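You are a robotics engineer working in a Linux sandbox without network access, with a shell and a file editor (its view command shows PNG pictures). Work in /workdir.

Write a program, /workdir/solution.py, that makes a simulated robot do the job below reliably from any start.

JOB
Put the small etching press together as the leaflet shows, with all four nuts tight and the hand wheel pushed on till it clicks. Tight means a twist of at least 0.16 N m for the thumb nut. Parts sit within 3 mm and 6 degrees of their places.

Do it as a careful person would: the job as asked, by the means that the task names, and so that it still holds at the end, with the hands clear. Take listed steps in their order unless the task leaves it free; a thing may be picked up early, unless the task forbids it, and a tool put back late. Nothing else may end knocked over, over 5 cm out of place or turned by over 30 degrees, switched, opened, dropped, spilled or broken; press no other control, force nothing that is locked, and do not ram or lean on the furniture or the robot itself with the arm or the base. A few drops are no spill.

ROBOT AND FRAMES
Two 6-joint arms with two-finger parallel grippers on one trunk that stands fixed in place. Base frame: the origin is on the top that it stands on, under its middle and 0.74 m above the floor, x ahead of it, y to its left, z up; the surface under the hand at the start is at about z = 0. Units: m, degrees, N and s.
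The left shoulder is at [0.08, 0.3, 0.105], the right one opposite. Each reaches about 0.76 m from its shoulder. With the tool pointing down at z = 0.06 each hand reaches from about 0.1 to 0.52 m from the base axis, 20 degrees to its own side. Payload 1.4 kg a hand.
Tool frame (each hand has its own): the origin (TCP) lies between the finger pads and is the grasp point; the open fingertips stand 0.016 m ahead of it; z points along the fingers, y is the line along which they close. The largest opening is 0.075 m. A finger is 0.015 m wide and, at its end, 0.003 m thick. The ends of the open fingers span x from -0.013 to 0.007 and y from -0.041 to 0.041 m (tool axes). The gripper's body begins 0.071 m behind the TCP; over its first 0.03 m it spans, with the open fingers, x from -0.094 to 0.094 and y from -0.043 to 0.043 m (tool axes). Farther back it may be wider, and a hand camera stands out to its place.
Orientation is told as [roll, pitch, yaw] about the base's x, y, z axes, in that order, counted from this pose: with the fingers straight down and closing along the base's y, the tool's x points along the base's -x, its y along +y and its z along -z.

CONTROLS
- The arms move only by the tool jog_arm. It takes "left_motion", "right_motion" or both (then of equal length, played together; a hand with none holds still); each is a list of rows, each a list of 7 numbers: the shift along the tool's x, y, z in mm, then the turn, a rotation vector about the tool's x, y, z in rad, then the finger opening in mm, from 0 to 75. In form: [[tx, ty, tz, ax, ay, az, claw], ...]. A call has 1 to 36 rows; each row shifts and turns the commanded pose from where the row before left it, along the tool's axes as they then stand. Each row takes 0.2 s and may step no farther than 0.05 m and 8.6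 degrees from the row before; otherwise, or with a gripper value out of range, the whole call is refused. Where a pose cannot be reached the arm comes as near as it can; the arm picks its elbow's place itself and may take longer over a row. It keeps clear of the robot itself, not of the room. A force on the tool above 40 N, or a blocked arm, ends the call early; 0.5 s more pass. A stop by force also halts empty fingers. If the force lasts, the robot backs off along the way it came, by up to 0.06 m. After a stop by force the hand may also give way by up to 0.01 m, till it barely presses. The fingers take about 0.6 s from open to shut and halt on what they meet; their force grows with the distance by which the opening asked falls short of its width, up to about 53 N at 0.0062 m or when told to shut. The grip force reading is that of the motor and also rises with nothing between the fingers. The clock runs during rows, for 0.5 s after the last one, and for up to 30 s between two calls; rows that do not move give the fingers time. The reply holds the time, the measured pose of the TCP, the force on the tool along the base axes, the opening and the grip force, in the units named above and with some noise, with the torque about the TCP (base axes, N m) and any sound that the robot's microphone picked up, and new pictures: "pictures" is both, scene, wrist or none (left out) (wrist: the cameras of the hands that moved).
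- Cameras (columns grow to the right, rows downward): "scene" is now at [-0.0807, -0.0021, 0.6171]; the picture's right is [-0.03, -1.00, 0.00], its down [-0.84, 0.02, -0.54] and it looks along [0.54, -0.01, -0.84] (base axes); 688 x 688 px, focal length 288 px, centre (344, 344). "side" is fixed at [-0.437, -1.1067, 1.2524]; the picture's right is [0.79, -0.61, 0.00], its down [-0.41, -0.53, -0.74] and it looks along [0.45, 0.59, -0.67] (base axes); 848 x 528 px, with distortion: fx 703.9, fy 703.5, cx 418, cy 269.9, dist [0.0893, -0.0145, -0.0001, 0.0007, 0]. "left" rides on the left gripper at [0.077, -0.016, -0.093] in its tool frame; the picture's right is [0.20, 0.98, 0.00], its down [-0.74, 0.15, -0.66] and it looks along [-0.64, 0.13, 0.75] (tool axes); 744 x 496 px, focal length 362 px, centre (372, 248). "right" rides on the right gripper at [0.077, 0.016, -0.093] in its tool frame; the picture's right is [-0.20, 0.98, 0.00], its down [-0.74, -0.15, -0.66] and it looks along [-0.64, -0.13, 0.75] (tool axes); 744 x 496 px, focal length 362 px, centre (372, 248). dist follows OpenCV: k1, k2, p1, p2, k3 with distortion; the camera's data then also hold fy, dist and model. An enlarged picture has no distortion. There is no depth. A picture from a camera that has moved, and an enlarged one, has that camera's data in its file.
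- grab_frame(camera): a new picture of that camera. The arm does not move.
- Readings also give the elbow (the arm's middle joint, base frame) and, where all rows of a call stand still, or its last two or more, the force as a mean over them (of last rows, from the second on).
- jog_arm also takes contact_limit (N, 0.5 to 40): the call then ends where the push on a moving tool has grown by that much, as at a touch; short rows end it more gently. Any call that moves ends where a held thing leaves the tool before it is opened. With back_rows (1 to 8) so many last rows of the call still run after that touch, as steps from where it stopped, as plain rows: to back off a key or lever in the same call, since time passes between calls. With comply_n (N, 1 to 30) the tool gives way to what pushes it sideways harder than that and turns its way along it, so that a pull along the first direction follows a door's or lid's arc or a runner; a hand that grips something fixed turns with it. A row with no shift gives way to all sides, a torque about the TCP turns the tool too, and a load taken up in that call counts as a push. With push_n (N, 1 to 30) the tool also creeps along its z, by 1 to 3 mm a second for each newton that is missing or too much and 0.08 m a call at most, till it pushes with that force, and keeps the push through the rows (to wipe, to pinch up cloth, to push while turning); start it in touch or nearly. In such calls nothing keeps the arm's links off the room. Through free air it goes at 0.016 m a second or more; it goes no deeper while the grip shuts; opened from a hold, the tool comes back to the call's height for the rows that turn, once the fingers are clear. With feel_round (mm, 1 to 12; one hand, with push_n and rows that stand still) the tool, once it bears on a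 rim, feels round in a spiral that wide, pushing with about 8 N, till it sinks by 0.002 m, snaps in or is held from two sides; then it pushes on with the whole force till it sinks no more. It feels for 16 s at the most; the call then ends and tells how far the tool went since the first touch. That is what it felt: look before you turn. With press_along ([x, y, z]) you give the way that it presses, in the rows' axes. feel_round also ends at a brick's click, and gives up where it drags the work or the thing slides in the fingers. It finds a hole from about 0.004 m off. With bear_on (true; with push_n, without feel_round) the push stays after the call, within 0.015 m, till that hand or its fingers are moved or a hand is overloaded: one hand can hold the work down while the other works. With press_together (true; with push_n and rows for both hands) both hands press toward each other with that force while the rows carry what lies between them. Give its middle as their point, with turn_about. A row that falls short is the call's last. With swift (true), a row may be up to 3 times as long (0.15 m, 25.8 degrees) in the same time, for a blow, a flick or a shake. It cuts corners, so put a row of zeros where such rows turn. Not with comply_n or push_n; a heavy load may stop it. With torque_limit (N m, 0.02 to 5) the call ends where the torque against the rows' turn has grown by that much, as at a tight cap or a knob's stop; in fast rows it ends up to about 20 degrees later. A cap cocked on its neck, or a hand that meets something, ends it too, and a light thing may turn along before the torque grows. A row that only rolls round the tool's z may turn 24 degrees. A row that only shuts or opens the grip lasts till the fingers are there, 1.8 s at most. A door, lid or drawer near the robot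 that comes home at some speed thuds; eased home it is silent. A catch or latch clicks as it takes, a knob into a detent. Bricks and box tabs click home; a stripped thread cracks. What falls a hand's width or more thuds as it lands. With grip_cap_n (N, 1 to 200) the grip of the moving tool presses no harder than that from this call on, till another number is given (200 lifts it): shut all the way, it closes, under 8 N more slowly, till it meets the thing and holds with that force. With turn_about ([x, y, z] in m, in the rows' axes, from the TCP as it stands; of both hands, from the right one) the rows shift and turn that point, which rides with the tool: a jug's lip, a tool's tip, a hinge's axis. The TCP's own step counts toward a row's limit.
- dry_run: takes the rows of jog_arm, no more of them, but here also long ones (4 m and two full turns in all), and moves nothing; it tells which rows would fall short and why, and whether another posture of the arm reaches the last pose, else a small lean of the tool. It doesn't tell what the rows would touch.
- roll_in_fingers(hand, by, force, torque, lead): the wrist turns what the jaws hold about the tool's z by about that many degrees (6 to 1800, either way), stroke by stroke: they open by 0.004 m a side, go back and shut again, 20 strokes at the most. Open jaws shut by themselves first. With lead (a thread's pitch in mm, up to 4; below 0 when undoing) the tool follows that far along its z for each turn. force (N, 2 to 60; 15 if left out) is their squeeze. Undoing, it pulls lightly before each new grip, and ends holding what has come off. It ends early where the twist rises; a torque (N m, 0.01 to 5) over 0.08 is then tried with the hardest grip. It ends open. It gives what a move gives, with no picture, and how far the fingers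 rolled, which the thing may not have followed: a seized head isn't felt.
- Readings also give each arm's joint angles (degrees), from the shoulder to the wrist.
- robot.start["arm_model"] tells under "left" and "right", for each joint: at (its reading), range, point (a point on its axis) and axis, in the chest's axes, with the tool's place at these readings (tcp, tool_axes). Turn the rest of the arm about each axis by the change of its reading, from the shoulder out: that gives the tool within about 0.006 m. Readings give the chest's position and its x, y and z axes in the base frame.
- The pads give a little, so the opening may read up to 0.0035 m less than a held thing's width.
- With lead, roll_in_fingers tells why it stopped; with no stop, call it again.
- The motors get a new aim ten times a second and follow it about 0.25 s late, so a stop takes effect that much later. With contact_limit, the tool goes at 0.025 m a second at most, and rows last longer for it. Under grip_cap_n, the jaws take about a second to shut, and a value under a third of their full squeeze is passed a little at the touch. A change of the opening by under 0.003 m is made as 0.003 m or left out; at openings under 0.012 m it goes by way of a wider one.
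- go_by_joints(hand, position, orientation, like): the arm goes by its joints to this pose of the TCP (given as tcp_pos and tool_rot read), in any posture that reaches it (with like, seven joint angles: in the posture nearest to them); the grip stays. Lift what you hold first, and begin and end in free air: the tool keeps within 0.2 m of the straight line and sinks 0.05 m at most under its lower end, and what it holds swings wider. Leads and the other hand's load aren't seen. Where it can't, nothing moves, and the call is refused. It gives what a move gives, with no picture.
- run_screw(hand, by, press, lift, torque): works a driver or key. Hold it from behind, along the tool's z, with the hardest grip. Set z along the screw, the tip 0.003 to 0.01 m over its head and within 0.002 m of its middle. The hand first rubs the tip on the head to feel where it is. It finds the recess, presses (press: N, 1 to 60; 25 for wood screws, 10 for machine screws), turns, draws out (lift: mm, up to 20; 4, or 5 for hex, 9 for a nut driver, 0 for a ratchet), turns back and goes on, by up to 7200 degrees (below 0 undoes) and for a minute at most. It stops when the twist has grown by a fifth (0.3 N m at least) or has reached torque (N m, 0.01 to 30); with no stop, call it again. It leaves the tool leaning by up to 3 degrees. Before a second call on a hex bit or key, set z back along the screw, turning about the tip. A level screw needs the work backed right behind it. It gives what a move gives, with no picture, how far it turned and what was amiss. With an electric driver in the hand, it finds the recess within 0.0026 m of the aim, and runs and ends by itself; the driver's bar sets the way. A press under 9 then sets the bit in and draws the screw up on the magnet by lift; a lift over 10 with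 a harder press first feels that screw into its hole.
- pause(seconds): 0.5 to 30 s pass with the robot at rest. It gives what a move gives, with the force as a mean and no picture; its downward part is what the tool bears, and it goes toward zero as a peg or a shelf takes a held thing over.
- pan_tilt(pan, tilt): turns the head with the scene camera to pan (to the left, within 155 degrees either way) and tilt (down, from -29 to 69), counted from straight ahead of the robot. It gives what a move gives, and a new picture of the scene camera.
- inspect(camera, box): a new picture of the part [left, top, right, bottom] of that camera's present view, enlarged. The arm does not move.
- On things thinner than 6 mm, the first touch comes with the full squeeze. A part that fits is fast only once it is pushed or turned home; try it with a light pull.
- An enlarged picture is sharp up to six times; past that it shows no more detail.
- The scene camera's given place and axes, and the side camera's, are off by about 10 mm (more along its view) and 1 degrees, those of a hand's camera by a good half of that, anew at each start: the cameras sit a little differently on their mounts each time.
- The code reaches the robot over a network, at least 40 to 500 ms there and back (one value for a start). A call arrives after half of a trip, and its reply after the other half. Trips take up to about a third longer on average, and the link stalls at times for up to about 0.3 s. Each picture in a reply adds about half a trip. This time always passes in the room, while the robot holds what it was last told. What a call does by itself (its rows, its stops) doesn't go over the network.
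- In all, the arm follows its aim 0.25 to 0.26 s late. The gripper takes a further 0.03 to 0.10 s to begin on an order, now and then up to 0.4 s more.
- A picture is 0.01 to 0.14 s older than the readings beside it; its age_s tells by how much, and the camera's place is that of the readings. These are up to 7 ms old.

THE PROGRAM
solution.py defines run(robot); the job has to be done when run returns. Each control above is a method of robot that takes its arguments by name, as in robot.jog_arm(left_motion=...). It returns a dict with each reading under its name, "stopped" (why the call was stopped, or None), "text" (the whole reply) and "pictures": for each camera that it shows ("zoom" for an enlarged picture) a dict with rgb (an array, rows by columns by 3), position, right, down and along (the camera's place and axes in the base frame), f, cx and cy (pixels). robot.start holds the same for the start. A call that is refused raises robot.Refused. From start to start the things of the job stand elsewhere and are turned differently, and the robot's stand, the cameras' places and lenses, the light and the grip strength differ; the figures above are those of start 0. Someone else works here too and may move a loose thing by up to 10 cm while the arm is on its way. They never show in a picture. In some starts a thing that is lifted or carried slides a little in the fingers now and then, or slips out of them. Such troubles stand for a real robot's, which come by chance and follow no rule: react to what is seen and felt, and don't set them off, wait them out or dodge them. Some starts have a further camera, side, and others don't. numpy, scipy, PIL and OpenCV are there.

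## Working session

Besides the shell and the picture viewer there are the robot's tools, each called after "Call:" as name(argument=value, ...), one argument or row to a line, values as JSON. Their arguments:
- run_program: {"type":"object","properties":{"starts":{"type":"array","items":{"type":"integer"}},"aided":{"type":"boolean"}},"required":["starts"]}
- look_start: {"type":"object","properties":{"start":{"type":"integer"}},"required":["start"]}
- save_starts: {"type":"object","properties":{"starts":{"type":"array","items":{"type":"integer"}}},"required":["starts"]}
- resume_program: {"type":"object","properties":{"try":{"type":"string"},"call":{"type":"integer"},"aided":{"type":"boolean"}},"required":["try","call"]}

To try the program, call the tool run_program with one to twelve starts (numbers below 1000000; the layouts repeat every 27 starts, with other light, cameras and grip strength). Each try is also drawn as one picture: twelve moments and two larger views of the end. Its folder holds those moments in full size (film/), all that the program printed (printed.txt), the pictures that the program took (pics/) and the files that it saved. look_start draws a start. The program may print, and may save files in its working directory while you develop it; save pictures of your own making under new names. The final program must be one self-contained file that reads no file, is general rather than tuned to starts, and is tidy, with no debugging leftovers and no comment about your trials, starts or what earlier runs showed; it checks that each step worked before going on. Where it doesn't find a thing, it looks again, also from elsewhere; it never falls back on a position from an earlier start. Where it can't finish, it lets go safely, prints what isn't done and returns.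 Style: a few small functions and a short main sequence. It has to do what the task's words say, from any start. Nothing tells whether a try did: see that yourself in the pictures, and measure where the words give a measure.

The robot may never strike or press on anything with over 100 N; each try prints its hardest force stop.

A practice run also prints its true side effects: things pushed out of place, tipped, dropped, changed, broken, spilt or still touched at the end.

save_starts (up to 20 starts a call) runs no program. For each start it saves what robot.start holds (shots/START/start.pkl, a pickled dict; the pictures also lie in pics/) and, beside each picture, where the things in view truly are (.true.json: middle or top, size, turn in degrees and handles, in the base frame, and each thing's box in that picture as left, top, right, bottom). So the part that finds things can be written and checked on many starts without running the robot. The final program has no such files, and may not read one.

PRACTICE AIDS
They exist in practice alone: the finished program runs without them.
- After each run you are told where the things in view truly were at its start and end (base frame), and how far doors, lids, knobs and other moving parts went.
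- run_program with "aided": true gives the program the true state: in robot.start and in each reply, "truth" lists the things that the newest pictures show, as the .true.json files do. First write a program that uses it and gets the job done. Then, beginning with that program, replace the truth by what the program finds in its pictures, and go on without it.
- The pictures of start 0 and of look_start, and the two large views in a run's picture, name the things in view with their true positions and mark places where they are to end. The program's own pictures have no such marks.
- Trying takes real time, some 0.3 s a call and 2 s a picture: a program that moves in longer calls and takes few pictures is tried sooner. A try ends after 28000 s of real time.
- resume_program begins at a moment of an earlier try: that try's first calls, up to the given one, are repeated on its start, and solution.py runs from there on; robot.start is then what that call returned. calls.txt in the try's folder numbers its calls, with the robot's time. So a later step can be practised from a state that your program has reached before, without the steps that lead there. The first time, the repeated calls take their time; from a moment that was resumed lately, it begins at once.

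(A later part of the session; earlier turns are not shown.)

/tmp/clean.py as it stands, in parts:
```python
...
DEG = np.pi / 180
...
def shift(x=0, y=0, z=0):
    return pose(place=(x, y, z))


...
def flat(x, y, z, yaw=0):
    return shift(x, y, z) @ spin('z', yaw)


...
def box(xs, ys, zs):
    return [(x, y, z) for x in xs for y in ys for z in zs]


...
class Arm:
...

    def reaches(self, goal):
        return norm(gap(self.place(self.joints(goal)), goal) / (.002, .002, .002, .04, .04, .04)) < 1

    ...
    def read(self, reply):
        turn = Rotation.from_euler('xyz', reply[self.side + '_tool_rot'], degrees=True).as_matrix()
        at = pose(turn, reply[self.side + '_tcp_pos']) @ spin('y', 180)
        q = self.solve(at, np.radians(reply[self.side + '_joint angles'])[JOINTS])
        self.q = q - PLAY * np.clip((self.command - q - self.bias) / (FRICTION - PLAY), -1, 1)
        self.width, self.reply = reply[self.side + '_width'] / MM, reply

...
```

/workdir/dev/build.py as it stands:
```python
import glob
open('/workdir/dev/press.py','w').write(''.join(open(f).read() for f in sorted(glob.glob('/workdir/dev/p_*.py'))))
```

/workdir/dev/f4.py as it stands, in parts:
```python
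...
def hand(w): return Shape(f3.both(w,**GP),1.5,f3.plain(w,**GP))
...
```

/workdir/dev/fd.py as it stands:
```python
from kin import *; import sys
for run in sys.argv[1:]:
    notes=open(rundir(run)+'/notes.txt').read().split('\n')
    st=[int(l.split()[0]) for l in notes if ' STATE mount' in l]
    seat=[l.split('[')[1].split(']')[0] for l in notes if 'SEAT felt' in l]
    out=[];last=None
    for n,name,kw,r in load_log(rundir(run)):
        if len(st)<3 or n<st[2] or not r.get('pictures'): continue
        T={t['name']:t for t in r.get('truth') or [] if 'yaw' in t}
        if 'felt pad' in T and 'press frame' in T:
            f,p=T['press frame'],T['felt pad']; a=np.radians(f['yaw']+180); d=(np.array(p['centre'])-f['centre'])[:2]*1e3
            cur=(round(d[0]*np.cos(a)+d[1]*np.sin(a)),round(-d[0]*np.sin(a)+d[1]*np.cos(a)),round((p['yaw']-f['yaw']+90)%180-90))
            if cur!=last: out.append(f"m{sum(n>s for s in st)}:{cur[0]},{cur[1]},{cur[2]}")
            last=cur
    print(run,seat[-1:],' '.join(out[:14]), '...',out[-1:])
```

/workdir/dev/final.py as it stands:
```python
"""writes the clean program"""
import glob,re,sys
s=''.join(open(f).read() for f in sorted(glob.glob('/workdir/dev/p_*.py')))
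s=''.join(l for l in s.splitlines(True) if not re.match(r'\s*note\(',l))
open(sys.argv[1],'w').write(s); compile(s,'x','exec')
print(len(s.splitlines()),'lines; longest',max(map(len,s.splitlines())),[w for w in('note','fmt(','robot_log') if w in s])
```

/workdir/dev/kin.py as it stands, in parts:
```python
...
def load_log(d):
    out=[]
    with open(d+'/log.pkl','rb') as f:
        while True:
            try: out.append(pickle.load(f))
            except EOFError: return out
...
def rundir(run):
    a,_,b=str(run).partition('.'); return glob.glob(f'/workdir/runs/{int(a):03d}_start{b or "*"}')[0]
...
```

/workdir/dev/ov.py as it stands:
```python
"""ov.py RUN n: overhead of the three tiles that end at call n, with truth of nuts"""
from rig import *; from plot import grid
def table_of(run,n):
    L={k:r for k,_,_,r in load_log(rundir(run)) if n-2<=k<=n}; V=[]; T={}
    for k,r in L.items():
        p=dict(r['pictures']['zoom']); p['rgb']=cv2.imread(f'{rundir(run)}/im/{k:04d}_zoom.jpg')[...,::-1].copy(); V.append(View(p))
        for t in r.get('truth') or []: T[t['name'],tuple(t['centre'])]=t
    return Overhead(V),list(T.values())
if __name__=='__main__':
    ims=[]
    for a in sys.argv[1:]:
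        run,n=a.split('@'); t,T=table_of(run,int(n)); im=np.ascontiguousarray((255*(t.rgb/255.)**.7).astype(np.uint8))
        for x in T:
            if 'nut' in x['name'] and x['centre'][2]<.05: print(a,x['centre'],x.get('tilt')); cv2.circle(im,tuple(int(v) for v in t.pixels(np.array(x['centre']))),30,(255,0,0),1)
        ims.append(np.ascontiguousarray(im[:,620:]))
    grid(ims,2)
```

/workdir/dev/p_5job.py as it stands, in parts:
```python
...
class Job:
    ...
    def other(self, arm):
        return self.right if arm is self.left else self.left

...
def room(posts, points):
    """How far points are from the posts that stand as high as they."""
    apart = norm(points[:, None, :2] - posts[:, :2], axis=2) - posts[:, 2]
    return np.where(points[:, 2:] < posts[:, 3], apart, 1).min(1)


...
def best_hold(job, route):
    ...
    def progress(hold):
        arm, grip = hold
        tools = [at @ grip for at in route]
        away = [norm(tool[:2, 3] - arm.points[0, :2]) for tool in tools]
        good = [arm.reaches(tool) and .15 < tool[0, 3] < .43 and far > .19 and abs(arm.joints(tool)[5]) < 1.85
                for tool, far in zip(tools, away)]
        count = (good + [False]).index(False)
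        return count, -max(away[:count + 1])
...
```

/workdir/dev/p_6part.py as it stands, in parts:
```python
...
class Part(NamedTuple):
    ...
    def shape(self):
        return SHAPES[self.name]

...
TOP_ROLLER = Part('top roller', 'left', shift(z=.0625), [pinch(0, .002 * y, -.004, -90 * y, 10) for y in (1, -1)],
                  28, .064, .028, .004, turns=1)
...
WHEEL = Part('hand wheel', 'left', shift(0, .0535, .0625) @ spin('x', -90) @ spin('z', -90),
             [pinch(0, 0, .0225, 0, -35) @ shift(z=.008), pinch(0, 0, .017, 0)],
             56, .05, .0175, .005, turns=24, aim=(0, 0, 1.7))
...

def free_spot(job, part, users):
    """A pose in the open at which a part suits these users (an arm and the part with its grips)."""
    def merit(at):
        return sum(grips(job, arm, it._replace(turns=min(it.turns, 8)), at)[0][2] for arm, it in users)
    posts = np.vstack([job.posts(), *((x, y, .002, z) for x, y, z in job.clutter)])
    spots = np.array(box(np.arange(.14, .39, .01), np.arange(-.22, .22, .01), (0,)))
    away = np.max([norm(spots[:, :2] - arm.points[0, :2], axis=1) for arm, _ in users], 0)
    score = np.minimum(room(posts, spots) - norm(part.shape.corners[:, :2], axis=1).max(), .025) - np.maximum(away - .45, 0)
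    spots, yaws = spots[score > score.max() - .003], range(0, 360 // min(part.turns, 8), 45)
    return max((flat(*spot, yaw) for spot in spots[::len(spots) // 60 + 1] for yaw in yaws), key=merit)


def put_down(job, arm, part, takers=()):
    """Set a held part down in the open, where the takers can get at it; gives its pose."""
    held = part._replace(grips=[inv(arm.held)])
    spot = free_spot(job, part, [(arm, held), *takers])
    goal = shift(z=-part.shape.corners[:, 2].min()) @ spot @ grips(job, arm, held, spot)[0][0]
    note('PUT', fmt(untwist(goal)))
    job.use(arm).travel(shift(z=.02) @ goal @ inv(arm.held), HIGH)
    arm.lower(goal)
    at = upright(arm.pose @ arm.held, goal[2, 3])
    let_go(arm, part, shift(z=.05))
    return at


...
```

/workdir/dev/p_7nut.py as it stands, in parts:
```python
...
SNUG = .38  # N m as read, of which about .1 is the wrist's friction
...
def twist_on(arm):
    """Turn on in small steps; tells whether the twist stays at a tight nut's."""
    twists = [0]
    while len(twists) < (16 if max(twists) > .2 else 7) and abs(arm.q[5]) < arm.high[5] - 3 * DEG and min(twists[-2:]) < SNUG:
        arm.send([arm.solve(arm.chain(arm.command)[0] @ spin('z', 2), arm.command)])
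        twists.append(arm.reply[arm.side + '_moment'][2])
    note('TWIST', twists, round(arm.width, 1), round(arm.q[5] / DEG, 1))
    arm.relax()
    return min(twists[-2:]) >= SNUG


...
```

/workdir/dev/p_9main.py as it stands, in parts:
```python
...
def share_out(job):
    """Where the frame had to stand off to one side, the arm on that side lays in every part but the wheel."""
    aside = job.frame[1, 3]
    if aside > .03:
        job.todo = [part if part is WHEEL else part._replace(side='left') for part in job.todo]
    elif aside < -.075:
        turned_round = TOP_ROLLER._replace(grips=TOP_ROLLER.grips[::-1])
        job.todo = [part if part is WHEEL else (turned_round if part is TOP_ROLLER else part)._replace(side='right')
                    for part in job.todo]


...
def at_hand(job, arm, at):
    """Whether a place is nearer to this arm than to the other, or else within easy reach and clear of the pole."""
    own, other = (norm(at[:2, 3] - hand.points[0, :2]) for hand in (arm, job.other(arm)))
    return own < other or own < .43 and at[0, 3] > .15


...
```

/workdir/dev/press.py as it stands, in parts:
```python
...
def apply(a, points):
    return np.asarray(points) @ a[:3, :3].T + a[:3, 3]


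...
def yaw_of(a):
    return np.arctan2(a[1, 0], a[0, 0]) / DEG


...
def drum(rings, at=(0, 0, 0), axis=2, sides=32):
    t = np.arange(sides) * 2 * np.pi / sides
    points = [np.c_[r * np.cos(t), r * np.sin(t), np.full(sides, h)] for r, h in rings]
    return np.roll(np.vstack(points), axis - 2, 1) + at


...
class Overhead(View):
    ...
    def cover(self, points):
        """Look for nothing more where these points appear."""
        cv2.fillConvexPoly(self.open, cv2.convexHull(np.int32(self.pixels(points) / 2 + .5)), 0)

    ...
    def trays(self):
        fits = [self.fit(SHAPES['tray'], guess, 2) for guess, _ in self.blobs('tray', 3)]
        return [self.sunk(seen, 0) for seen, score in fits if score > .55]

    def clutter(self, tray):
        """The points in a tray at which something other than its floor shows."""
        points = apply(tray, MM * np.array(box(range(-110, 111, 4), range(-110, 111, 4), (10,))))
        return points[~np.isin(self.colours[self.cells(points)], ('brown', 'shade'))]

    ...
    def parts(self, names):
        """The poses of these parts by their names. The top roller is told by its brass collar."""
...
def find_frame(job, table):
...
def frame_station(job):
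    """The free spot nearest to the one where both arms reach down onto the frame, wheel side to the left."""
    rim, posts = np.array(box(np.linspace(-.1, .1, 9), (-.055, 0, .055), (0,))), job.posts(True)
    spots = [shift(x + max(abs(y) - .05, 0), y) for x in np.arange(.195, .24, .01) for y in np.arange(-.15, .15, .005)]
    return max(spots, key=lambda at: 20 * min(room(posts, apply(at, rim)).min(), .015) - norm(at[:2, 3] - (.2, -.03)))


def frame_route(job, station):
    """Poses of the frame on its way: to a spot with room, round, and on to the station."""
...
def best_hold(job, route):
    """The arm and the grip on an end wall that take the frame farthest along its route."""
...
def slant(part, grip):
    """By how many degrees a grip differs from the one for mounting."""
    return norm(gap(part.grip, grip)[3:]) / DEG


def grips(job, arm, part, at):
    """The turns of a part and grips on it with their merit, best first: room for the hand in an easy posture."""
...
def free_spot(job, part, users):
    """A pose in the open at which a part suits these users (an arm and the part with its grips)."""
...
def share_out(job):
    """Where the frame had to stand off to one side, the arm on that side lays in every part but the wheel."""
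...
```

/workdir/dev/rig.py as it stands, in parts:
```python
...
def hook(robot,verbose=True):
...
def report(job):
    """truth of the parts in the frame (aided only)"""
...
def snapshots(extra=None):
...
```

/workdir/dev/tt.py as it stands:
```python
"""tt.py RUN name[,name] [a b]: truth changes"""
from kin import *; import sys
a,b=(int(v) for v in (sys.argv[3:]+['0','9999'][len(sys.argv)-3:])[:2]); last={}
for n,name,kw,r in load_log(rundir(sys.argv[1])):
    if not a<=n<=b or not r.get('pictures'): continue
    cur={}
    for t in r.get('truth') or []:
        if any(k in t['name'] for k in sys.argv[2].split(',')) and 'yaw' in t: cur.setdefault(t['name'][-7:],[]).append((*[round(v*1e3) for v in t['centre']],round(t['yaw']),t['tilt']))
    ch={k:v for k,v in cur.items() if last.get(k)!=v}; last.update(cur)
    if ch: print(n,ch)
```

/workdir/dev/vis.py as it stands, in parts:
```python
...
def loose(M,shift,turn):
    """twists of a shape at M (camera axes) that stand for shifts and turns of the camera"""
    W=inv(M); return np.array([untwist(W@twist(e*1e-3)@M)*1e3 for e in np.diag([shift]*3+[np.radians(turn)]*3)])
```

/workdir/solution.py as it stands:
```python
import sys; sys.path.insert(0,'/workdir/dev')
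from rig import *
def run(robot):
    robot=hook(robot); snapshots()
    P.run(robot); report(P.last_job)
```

```bash
cd /workdir/dev; cat > pl1.py <<'E'
from ov import *
import time
class Rb:
    def __init__(s,run): L=load_log(rundir(run)); s.start=dict(L[0][3]); s.n=0
P.note=lambda *a:None; P.fmt=fmt
for run in sys.argv[1:]:
    n=int([l for l in open(rundir(run)+'/notes.txt') if 'SURVEY' in l][0].split()[0])
    top,_=table_of(run,n); job=Job(Rb(run),[LOWER_ROLLER, BED, FELT, TOP_ROLLER, *BARS, *NUTS, WHEEL])
    for arm in job.arms:
        for piece in (drum([(45, 0), (45, 150)]), box((-35, 35), (-100, 100), (0,))): top.cover(MM * np.array(piece) + arm.points[0] * (1, 1, 0))
    find_frame(job,top); job.trays=top.trays(); job.loose=top.parts([p.name for p in job.todo]); job.clutter=[p for t in job.trays for p in top.clutter(t)]
    st=frame_station(job); out=[]; f0=job.frame; cnt=[len(v) for v in job.loose.values()]
    for k in range(5):
        m=gap(job.frame,st)
        if norm(m[:2])<.018 and abs(m[5])<7*DEG: break
        route=frame_route(job,st); arm,grip,part=best_hold(job,route); out.append(f'{arm.side[0]}{len(part)}/{len(route)}')
        if len(part)<2: break
        job.frame=part[-1]
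    share_out(job); t0=time.time()
    job.clutter=[p for p in job.clutter if min(norm(apply(inv(a),p)[:2]/(.033,.04)) if n=='felt' else 9 for n,v in job.loose.items() for a in v)>1]
    job.loose={'hand wheel':job.loose['hand wheel']}
    nut=job.todo[6]; ns=free_spot(job,nut,[(job.right,nut._replace(grips=[nut.grip])),(job.left,nut)]) if nut.side=='left' else None
    job.loose={}
    users=[(job.right,WHEEL._replace(grips=WHEEL.grips[1:])),(job.left,WHEEL)]; ws=free_spot(job,WHEEL,users); g=grips(job,job.left,WHEEL,ws)[0]
    print(run,cnt,(f0[:2,3]*1e3).round(),round(yaw_of(f0)),'->',(st[:2,3]*1e3).round(),out,nut.side,'nut',ns is not None and (ns[:2,3]*1e3).round(),'wheel',(ws[:2,3]*1e3).round(),round(slant(WHEEL,g[1])),round(g[2],2),round(time.time()-t0))
E
python3 pl1.py 33.14 33.15 33.16 33.17 33.18 33.19 & python3 pl1.py 30.59 30.63 30.64 30.65 30.66 30.67 32.85; wait
```

```text
33.14 [1, 1, 1, 2, 1, 4, 1] [360.  93.] -77 -> [195.  20.] ['r27/27'] right nut False wheel [180. 130.] 0 0.78 2
33.15 [1, 1, 1, 2, 0, 4, 0] [258. 168.] 72 -> [260. 115.] ['l17/17'] left nut [ 260. -100.] wheel [ 180. -140.] 0 0.65 1
33.16 [1, 1, 1, 2, 1, 4, 1] [342. 138.] -171 -> [265. 120.] ['l20/35', 'l12/17', 'l6/6'] left nut [ 180. -110.] wheel [170.  10.] 0 0.74 7
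33.17 [1, 1, 1, 2, 1, 4, 1] [352.  10.] 171 -> [195. -30.] ['l9/36', 'r20/28', 'r10/10'] right nut False wheel [160. 130.] 0 0.78 2
33.18 [1, 1, 1, 2, 1, 4, 1] [385. -22.] 78 -> [195. -30.] ['l26/26'] right nut False wheel [160. 130.] 0 0.78 2
33.19 [1, 1, 1, 2, 1, 4, 1] [360. -52.] -81 -> [195. -30.] ['r25/25'] right nut False wheel [160. 130.] 0 0.78 2
30.59 [1, 1, 1, 2, 1, 4, 1] [365. -40.] 13 -> [195. -30.] ['r10/13', 'r4/4'] right nut False wheel [160. 130.] 0 0.78 2
30.63 [1, 1, 1, 2, 1, 4, 1] [355.  -3.] -7 -> [195. -30.] ['l9/12', 'r4/4'] right nut False wheel [160. 130.] 0 0.78 3
30.64 [1, 1, 1, 2, 1, 4, 1] [400.  44.] -67 -> [195. -20.] ['l17/28', 'l13/13'] right nut False wheel [180. 120.] 0 0.79 2
30.65 [1, 1, 1, 2, 1, 4, 1] [288.  79.] 61 -> [195.  10.] ['l21/21'] right nut False wheel [180. 130.] 0 0.78 3
30.66 [1, 1, 1, 2, 1, 4, 1] [385.  49.] -21 -> [195. -15.] ['l12/20', 'l9/9'] right nut False wheel [180. 130.] 0 0.79 2
30.67 [1, 1, 1, 2, 1, 4, 1] [359.  -1.] -2 -> [195. -30.] ['l10/13', 'r4/4'] right nut False wheel [160. 130.] 0 0.78 2
32.85 [1, 1, 1, 2, 1, 4, 1] [345. -74.] -44 -> [195. -30.] ['r19/19'] right nut False wheel [170. 130.] 0 0.79 3
```

```bash
cd /workdir/dev; python3 - <<'E'
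f='p_6part.py'
s=open(f).read(); a=s.index("def free_spot("); b=s.index("def put_down(")
s=s[:a]+'''def free_spot(job, part, users):
    """A pose in the open at which a part suits these users (an arm and the part with its grips), the last one most."""
    def space(at):
        beyond = max(arm.distance(at) for arm, _ in users) - .45
        return min(room(posts, apply(at, spine)).min() - half.min(), .025) - max(beyond, 0)

    def merit(at):
        ease = sum(grips(job, arm, it._replace(turns=min(it.turns, 8)), at)[0][2] for arm, it in users)
        return ease - 3 * max(users[-1][0].distance(at), .25)
    posts = np.vstack([job.posts(), *((x, y, .002, z) for x, y, z in job.clutter)])
    half = np.abs(part.shape.corners[:, :2]).max(0)
    spine = np.outer(np.linspace(-1, 1, 5), [*half - half.min(), 0])
    grid = box(np.arange(.14, .36, .01), np.arange(-.22, .22, .01), range(0, 360 // min(part.turns, 8), 45))
    spots = np.array([flat(x, y, 0, yaw) for x, y, yaw in grid])
    spaces = np.array([space(at) for at in spots])
    return max(np.random.default_rng(0).permutation(spots[spaces > spaces.max() - .003])[:120], key=merit)


'''+s[b:]
open(f,'w').write(s)
def sub(f,a,b):
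    s=open(f).read(); assert s.count(a)==1,(f,a,s.count(a)); open(f,'w').write(s.replace(a,b))
sub('p_3arm.py','''    def reaches(self, goal):
''','''    def distance(self, at):
        return norm(at[:2, 3] - self.points[0, :2])

    def reaches(self, goal):
''')
sub('p_5job.py',"away = [norm(tool[:2, 3] - arm.points[0, :2]) for tool in tools]","away = [arm.distance(tool) for tool in tools]")
sub('p_9main.py','''    own, other = (norm(at[:2, 3] - hand.points[0, :2]) for hand in (arm, job.other(arm)))
    return own < other or own < .43 and at[0, 3] > .15
''','''    return arm.distance(at) < max(job.other(arm).distance(at), .43 * (at[0, 3] > .15))
''')
sub('p_9main.py','''    aside = job.frame[1, 3]
    if aside > .03:
        job.todo = [part if part is WHEEL else part._replace(side='left') for part in job.todo]
    elif aside < -.075:
        turned_round = TOP_ROLLER._replace(grips=TOP_ROLLER.grips[::-1])
        job.todo = [part if part is WHEEL else (turned_round if part is TOP_ROLLER else part)._replace(side='right')
                    for part in job.todo]
''','''    def give(part):
        turn_round = part is TOP_ROLLER and side != part.side
        return part._replace(side=side, grips=part.grips[::-1] if turn_round else part.grips)
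    if not -.075 < job.frame[1, 3] < .03:
        side = 'left' if job.frame[1, 3] > 0 else 'right'
        job.todo = [part if part is WHEEL else give(part) for part in job.todo]
''')
E
python3 build.py; python3 final.py /tmp/clean.py; awk 'length>125{print FILENAME": "FNR": "length}' p_*.py; python3 pl1.py 33.14 33.15 33.16 & python3 pl1.py 30.59 30.65; wait
cat > mir.py <<'E'
import sys; sys.path.insert(0,'/workdir/dev')
from rig import *
def run(robot):
    robot=hook(robot); snapshots()
    if int(os.getcwd().split('start')[1])%27==19: P.frame_station=lambda job: shift(.26,-.115)
    P.run(robot); report(P.last_job)
E
```

```text
1392 lines; longest 126 []
p_5job.py: 87: 172
p_7nut.py: 18: 126
30.59 [1, 1, 1, 2, 1, 4, 1] [365. -40.] 13 -> [195. -30.] ['r10/13', 'r4/4'] right nut False wheel [170. 130.] 0 0.79 3
30.65 [1, 1, 1, 2, 1, 4, 1] [288.  79.] 61 -> [195.  10.] ['l21/21'] right nut False wheel [180. 130.] 0 0.78 1
33.14 [1, 1, 1, 2, 1, 4, 1] [360.  93.] -77 -> [195.  20.] ['r27/27'] right nut False wheel [180. 130.] 0 0.78 2
33.15 [1, 1, 1, 2, 0, 4, 0] [258. 168.] 72 -> [260. 115.] ['l17/17'] left nut [190. -50.] wheel [ 250. -100.] 0 0.63 2
33.16 [1, 1, 1, 2, 1, 4, 1] [342. 138.] -171 -> [265. 120.] ['l20/35', 'l12/17', 'l6/6'] left nut [140.  30.] wheel [140.  10.] 0 0.73 14
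```

```bash
cd /workdir/dev; python3 - <<'E'
def sub(f,a,b):
    s=open(f).read(); assert s.count(a)==1,(f,a,s.count(a)); open(f,'w').write(s.replace(a,b))
sub('p_7nut.py',"    while len(twists) < (16 if max(twists) > .2 else 7) and abs(arm.q[5]) < arm.high[5] - 3 * DEG and min(twists[-2:]) < SNUG:","    while len(twists) < (16 if max(twists) > .2 else 7) and abs(arm.q[5]) < 113 * DEG and min(twists[-2:]) < SNUG:")
E
python3 build.py; python3 final.py /tmp/clean.py; cp mir.py ../solution.py
```

```text
1392 lines; longest 124 []
```

Call:
run_program(
  starts=[42,43,46,41],
  aided=true,
)

```text
start 42: the program ran to its end; ended at 2180 s after 1103 calls; force stops 0; side effects: none; picture: runs/034_start42/film.png
truly, at the start (base frame, m): press frame middle [0.261, 0.185, 0.05], turned -107.0 degrees; lower roller middle [0.225, 0.397, 0.019], turned -87.0 degrees; bed plate middle [0.34, 0.474, 0.016], turned -87.0 degrees; felt pad middle [0.195, -0.04, 0.015], turned -90.0 degrees; top roller middle [0.211, 0.471, 0.019], turned -87.0 degrees; bearing bar middle [0.275, -0.02, 0.016], turned -90.0 degrees; bearing bar middle [0.34, -0.02, 0.016], turned -90.0 degrees; thumb nut middle [0.345, -0.166, 0.012], turned -119.0 degrees; thumb nut middle [0.351, -0.119, 0.012], turned 27.0 degrees; thumb nut middle [0.288, -0.283, 0.007], turned 21.0 degrees; thumb nut middle [0.377, -0.251, 0.007], turned 19.0 degrees; hand wheel middle [0.088, -0.058, 0.015], turned 104.0 degrees; press leaflet middle [0.52, 0.19, 0.133], turned -90.0 degrees; yellow t-shirt middle [0.503, -0.221, 0.032], its own corners (two of the hem, then the upper outer ends) [[0.424, -0.225, 0.001], [0.496, -0.217, 0.001], [0.552, -0.319, 0.001], [0.448, -0.144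, 0.001]], the middle of its top edge [0.587, -0.243, 0.005], 21% lying open; roller tray middle [0.265, 0.47, 0.007], turned -87.0 degrees; fittings tray middle [0.265, -0.08, 0.008], turned -90.0 degrees
truly, at the end (base frame, m): press frame middle [0.281, 0.134, 0.05], turned -179.0 degrees; lower roller middle [0.281, 0.135, 0.025], turned -179.0 degrees; bed plate middle [0.281, 0.135, 0.042], turned -179.0 degrees; felt pad middle [0.282, 0.133, 0.047], turned 1.0 degrees; top roller middle [0.281, 0.143, 0.062], turned -178.0 degrees; bearing bar middle [0.28, 0.174, 0.078], turned 1.0 degrees; bearing bar middle [0.282, 0.094, 0.078], turned 1.0 degrees; thumb nut middle [0.255, 0.175, 0.095], turned -27.0 degrees; thumb nut middle [0.307, 0.176, 0.095], turned 104.0 degrees; thumb nut middle [0.308, 0.094, 0.095], turned 128.0 degrees; thumb nut middle [0.256, 0.093, 0.095], turned 126.0 degrees; hand wheel middle [0.279, 0.2, 0.062], turned -179.0 degrees; roller tray middle [0.265, 0.47, 0.007], turned -87.0 degrees; fern print tea towel middle [0.514, 0.622, 0.029], its own corners [[0.406, 0.654, 0.001], [0.482, 0.558, 0.001], [0.549, 0.561, 0.001], [0.499, 0.712, 0.001]], 22% lying open
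The press is put together.
END lower rol 0.0,1.0,25.0; bed plate 0.0,1.0,42.0 y0.0; felt pad 1.0,-1.0,47.0 y0.0; top rolle 0.2,9.0,62.0; bearing b -0.3,40.0,78.0 y0.0; bearing b 0.3,-40.0,78.0 y0.0; thumb nut -25.3,41.4,95.0; thumb nut 26.7,41.5,95.0; thumb nut 26.3,-40.5,95.0; thumb nut -25.7,-40.6,95.0; hand whee -0.8,66.0,62.0

start 43: the program ran to its end; ended at 2828 s after 1317 calls; force stops 0; side effects: none; picture: runs/034_start43/film.png
truly, at the start (base frame, m): press frame middle [0.333, 0.134, 0.05], turned 9.0 degrees; lower roller middle [0.328, 0.388, 0.019], turned -89.0 degrees; bed plate middle [0.446, 0.46, 0.016], turned -89.0 degrees; felt pad middle [0.295, -0.04, 0.015], turned -90.0 degrees; top roller middle [0.317, 0.462, 0.019], turned -89.0 degrees; bearing bar middle [0.375, -0.02, 0.016], turned -90.0 degrees; bearing bar middle [0.44, -0.02, 0.016], turned -90.0 degrees; thumb nut middle [0.457, -0.267, 0.007], turned -61.0 degrees; thumb nut middle [0.361, -0.097, 0.012], turned -123.0 degrees; thumb nut middle [0.445, -0.105, 0.012], turned -90.0 degrees; thumb nut middle [0.468, -0.159, 0.012], turned -170.0 degrees; hand wheel middle [0.219, -0.165, 0.015], turned -156.0 degrees; roller tray middle [0.371, 0.459, 0.007], turned -89.0 degrees; press leaflet middle [0.611, 0.213, 0.133], turned -90.0 degrees; yellow t-shirt middle [0.603, -0.221, 0.032], its own corners (two of the hem, then the upper outer ends) [[0.524, -0.225, 0.001], [0.596, -0.217, 0.001], [0.652, -0.319, 0.001], [0.548, -0.144, 0.001]], the middle of its top edge [0.687, -0.243, 0.005], 21% lying open; fittings tray middle [0.365, -0.08, 0.008], turned -90.0 degrees
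truly, at the end (base frame, m): press frame middle [0.266, 0.136, 0.05], turned -180.0 degrees; lower roller middle [0.265, 0.135, 0.025], turned -180.0 degrees; bed plate middle [0.269, 0.137, 0.042], turned -180.0 degrees; felt pad middle [0.271, 0.136, 0.047], turned 0.0 degrees; top roller middle [0.265, 0.145, 0.062], turned -180.0 degrees; bearing bar middle [0.265, 0.177, 0.078], turned 0.0 degrees; bearing bar middle [0.265, 0.095, 0.078], turned 1.0 degrees; thumb nut middle [0.239, 0.177, 0.095], turned 50.0 degrees; thumb nut middle [0.291, 0.177, 0.095], turned -97.0 degrees; thumb nut middle [0.292, 0.095, 0.095], turned 111.0 degrees; thumb nut middle [0.24, 0.095, 0.095], turned -52.0 degrees; hand wheel middle [0.265, 0.202, 0.062], turned -180.0 degrees; roller tray middle [0.371, 0.459, 0.007], turned -89.0 degrees
The press is put together.
END lower rol -1.0,-1.0,25.0; bed plate 3.0,1.0,42.0 y0.0; felt pad 5.0,0.0,47.0 y0.0; top rolle -1.0,9.0,62.0; bearing b -1.0,41.0,78.0 y0.0; bearing b -1.0,-41.0,78.0 y1.0; thumb nut -27.0,41.0,95.0; thumb nut 25.0,41.0,95.0; thumb nut 26.0,-41.0,95.0; thumb nut -26.0,-41.0,95.0; hand whee -1.0,66.0,62.0

start 46: the program ran to its end; ended at 2607 s after 1307 calls; force stops 0; side effects: none; picture: runs/034_start46/film.png
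truly, at the start (base frame, m): press frame middle [0.345, -0.062, 0.05], turned 99.0 degrees; lower roller middle [0.315, 0.136, 0.019], turned -94.0 degrees; bed plate middle [0.44, 0.197, 0.016], turned -94.0 degrees; felt pad middle [0.295, -0.29, 0.015], turned -90.0 degrees; top roller middle [0.311, 0.212, 0.019], turned -94.0 degrees; bearing bar middle [0.375, -0.27, 0.016], turned -90.0 degrees; bearing bar middle [0.44, -0.27, 0.016], turned -90.0 degrees; thumb nut middle [0.444, -0.366, 0.012], turned 21.0 degrees; thumb nut middle [0.41, -0.474, 0.007], turned -4.0 degrees; thumb nut middle [0.298, -0.553, 0.007], turned -15.0 degrees; thumb nut middle [0.406, -0.537, 0.007], turned -170.0 degrees; hand wheel middle [0.296, -0.424, 0.02], turned 135.0 degrees; roller tray middle [0.365, 0.203, 0.007], turned -94.0 degrees; fern print tea towel middle [0.614, 0.372, 0.029], its own corners [[0.506, 0.404, 0.001], [0.582, 0.308, 0.001], [0.649, 0.311, 0.001], [0.599, 0.462, 0.001]], 22% lying open; fittings tray middle [0.365, -0.33, 0.008], turned -90.0 degrees; press leaflet middle [0.618, -0.063, 0.133], turned -91.0 degrees
truly, at the end (base frame, m): press frame middle [0.259, -0.096, 0.05], turned -176.0 degrees; lower roller middle [0.258, -0.096, 0.025], turned -176.0 degrees; bed plate middle [0.259, -0.097, 0.042], turned -176.0 degrees; felt pad middle [0.258, -0.097, 0.047], turned 5.0 degrees; top roller middle [0.258, -0.087, 0.062], turned -175.0 degrees; bearing bar middle [0.255, -0.055, 0.078], turned -176.0 degrees; bearing bar middle [0.262, -0.137, 0.078], turned -175.0 degrees; thumb nut middle [0.281, -0.053, 0.095], turned 116.0 degrees; thumb nut middle [0.288, -0.135, 0.095], turned 42.0 degrees; thumb nut middle [0.236,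 -0.139, 0.095], turned 62.0 degrees; thumb nut middle [0.23, -0.057, 0.095], turned -105.0 degrees; hand wheel middle [0.254, -0.03, 0.062], turned 5.0 degrees; fittings tray middle [0.365, -0.331, 0.008], turned -90.0 degrees
the right arm was stopped (stopped in row 1 (right hand): the arm was blocked; the commanded pose is now the measured one); looking again
the right arm was stopped (out of reach); looking again
The press is put together.
END lower rol -1.0,0.1,25.0; bed plate -0.1,-1.0,42.0 y0.0; felt pad -1.1,-0.9,47.0 y1.0; top rolle -0.4,9.0,62.0; bearing b -1.1,41.2,78.0 y0.0; bearing b 0.1,-41.1,78.0 y1.0; thumb nut 24.9,41.4,95.0; thumb nut 26.2,-40.9,95.0; thumb nut -25.9,-41.3,95.0; thumb nut -26.2,40.9,95.0; hand whee -0.4,66.2,62.0

start 41: the program ran to its end; ended at 2120 s after 1079 calls; force stops 0; side effects: none; picture: runs/034_start41/film.png
truly, at the start (base frame, m): press frame middle [0.361, 0.091, 0.05], turned 102.0 degrees; lower roller middle [0.328, 0.294, 0.019], turned -88.0 degrees; bed plate middle [0.445, 0.369, 0.016], turned -88.0 degrees; felt pad middle [0.295, -0.14, 0.015], turned -90.0 degrees; top roller middle [0.316, 0.369, 0.019], turned -88.0 degrees; bearing bar middle [0.375, -0.12, 0.016], turned -90.0 degrees; bearing bar middle [0.44, -0.12, 0.016], turned -90.0 degrees; thumb nut middle [0.41, -0.198, 0.012], turned 28.0 degrees; thumb nut middle [0.258, -0.334, 0.007], turned -159.0 degrees; thumb nut middle [0.463, -0.288, 0.012], turned -122.0 degrees; thumb nut middle [0.378, -0.359, 0.007], turned 138.0 degrees; hand wheel middle [0.228, -0.261, 0.015], turned -46.0 degrees; roller tray middle [0.37, 0.366, 0.007], turned -88.0 degrees; fittings tray middle [0.365, -0.18, 0.008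], turned -90.0 degrees; yellow t-shirt middle [0.603, -0.321, 0.032], its own corners (two of the hem, then the upper outer ends) [[0.524, -0.325, 0.001], [0.596, -0.317, 0.001], [0.652, -0.419, 0.001], [0.548, -0.244, 0.001]], the middle of its top edge [0.687, -0.343, 0.005], 21% lying open; press leaflet middle [0.62, 0.09, 0.133], turned -90.0 degrees
truly, at the end (base frame, m): press frame middle [0.168, -0.01, 0.05], turned -176.0 degrees; lower roller middle [0.167, -0.009, 0.025], turned -176.0 degrees; bed plate middle [0.169, -0.011, 0.042], turned -177.0 degrees; felt pad middle [0.169, -0.01, 0.047], turned -176.0 degrees; top roller middle [0.167, -0.001, 0.062], turned -176.0 degrees; bearing bar middle [0.165, 0.031, 0.078], turned -176.0 degrees; bearing bar middle [0.17, -0.05, 0.078], turned -176.0 degrees; thumb nut middle [0.191, 0.032, 0.095], turned 68.0 degrees; thumb nut middle [0.139, 0.029, 0.095], turned -32.0 degrees; thumb nut middle [0.145, -0.053, 0.095], turned -66.0 degrees; thumb nut middle [0.196, -0.049, 0.095], turned -151.0 degrees; hand wheel middle [0.163, 0.056, 0.062], turned 4.0 degrees; roller tray middle [0.37, 0.366, 0.007], turned -88.0 degrees
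the right arm was stopped (stopped in row 6 (right hand): the held thing left the tool; the commanded pose is now the measured one); looking again
the left arm was stopped (out of reach); looking again
the left arm was stopped (out of reach); looking again
The press is put together.
the left arm was stopped (out of reach); looking again
the left arm was stopped (out of reach); looking again
END lower rol -0.9,1.1,25.0; bed plate 0.9,-1.1,42.0 y-1.0; felt pad 1.0,-0.1,47.0 y0.0; top rolle -0.4,9.0,62.0; bearing b -0.1,41.1,78.0 y0.0; bearing b -0.8,-40.0,78.0 y0.0; thumb nut 25.9,40.3,95.0; thumb nut -26.2,40.9,95.0; thumb nut -25.9,-41.3,95.0; thumb nut 25.2,-40.9,95.0; hand whee -0.4,66.2,62.0
```

```bash
cd /workdir; ls dev; ls runs | tail; cd dev; python3 fd.py 34.43; python3 tt.py 34.43 felt,bed 2>&1 | tail -60
```

```text
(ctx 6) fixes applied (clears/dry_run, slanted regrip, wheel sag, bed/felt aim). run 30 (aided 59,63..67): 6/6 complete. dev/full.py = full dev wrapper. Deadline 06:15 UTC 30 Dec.
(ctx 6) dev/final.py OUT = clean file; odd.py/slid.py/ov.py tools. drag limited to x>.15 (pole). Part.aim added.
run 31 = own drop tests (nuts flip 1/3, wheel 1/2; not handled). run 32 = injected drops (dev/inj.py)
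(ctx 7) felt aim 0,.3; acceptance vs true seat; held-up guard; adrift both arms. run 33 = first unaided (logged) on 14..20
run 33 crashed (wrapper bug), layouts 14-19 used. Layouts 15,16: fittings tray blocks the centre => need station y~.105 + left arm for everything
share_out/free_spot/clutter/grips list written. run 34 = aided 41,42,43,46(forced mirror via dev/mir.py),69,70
__pycache__
a1.py
bfit.py
build.py
c1.py
cl.py
d1.py
d2.py
dr.py
drop1.py
f1.pkl
f1.py
f2.pkl
f2.py
f3.py
f4.py
fd.py
final.py
fm.py
fm2.py
full.py
inj.py
k1.py
k2.py
k3.py
kin.py
lay.py
lay2.py
lg.py
mir.py
mot.py
mv.py
nuty.py
odd.py
old26
old28
old32
old33
ov.py
ov2.py
ov3.py
ov4.py
ov5.py
p_1geo.py
p_2vis.py
p_3arm.py
p_4find.py
p_5job.py
p_6part.py
p_7nut.py
p_8wheel.py
p_9main.py
pfit.py
pl1.py
plot.py
press.py
rig.py
rm1.py
rm2.py
s1.py
s2.py
show.py
slid.py
sol_full26.py
sv.py
sv1.py
sv2.py
sv3.py
sv4.py
sv5.py
sv6.py
sv7.py
t1.py
tt.py
v1.py
vis.py
w1.py
w2.py
w3.py
w4.py
zm.py
033_start14
033_start15
033_start16
033_start17
033_start18
033_start19
034_start41
034_start42
034_start43
034_start46
34.43 ['-0.9 -1.0 -0.3 | 0.0 -0.2 0.0'] m2:-2,-1,0 m3:-1,-1,0 m4:0,-1,0 m5:0,0,0 m6:1,0,0 m7:4,0,0 m7:6,0,0 m7:5,0,0 ... ['m7:5,0,0']
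0 {'d plate': [(446, 460, 16, -89, 0)], 'elt pad': [(295, -40, 15, -90, 0)]}
192 {'d plate': [(445, 459, 38, -89, 1)]}
195 {'d plate': [(264, 135, 121, 180, 2)]}
197 {'d plate': [(266, 138, 57, 180, 2)]}
199 {'d plate': [(265, 139, 51, -180, 1)]}
201 {'d plate': [(266, 137, 51, -180, 0)]}
203 {'d plate': [(265, 137, 51, -180, 0)]}
206 {'d plate': [(264, 137, 42, -180, 0)]}
235 {'elt pad': [(290, -33, 34, -91, 2)]}
239 {'elt pad': [(267, 134, 120, 1, 1)]}
241 {'elt pad': [(267, 137, 62, 0, 1)]}
243 {'elt pad': [(265, 136, 55, 1, 1)]}
245 {'d plate': [(263, 137, 42, -180, 0)]}
247 {'elt pad': [(265, 137, 56, 0, 0)]}
249 {'elt pad': [(264, 136, 55, 0, 0)]}
251 {'elt pad': [(264, 136, 55, 0, 1)]}
253 {'elt pad': [(264, 135, 55, 0, 1)]}
267 {'elt pad': [(264, 135, 55, 0, 0)]}
273 {'elt pad': [(264, 135, 54, 0, 0)]}
277 {'elt pad': [(264, 136, 54, 0, 1)]}
279 {'d plate': [(264, 137, 42, -180, 0)], 'elt pad': [(272, 144, 55, 0, 3)]}
281 {'elt pad': [(271, 145, 54, 0, 3)]}
285 {'elt pad': [(269, 141, 55, 0, 2)]}
287 {'elt pad': [(268, 140, 55, 0, 1)]}
289 {'elt pad': [(267, 138, 55, 0, 0)]}
293 {'elt pad': [(267, 137, 55, 0, 0)]}
295 {'d plate': [(264, 136, 42, 180, 0)], 'elt pad': [(266, 136, 55, 0, 0)]}
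301 {'elt pad': [(266, 136, 55, 1, 0)]}
305 {'elt pad': [(266, 136, 54, 0, 0)]}
309 {'d plate': [(264, 136, 42, -180, 0)]}
313 {'elt pad': [(263, 136, 55, 0, 0)]}
315 {'elt pad': [(262, 135, 55, 0, 1)]}
317 {'elt pad': [(262, 134, 55, 1, 1)]}
319 {'elt pad': [(264, 134, 54, 0, 0)]}
321 {'elt pad': [(265, 136, 55, 0, 0)]}
323 {'elt pad': [(265, 135, 55, 0, 0)]}
337 {'d plate': [(264, 135, 42, -180, 0)], 'elt pad': [(265, 135, 55, 1, 0)]}
339 {'d plate': [(263, 135, 42, -180, 0)], 'elt pad': [(265, 135, 55, 0, 0)]}
341 {'elt pad': [(265, 135, 54, 0, 1)]}
346 {'elt pad': [(264, 135, 47, 0, 0)]}
381 {'elt pad': [(265, 135, 47, 0, 0)]}
473 {'elt pad': [(266, 135, 47, 0, 0)]}
572 {'d plate': [(263, 137, 42, 180, 0)], 'elt pad': [(266, 136, 47, 0, 0)]}
773 {'d plate': [(269, 137, 42, -180, 0)], 'elt pad': [(270, 136, 47, 0, 0)]}
800 {'elt pad': [(271, 136, 47, 0, 0)]}
```

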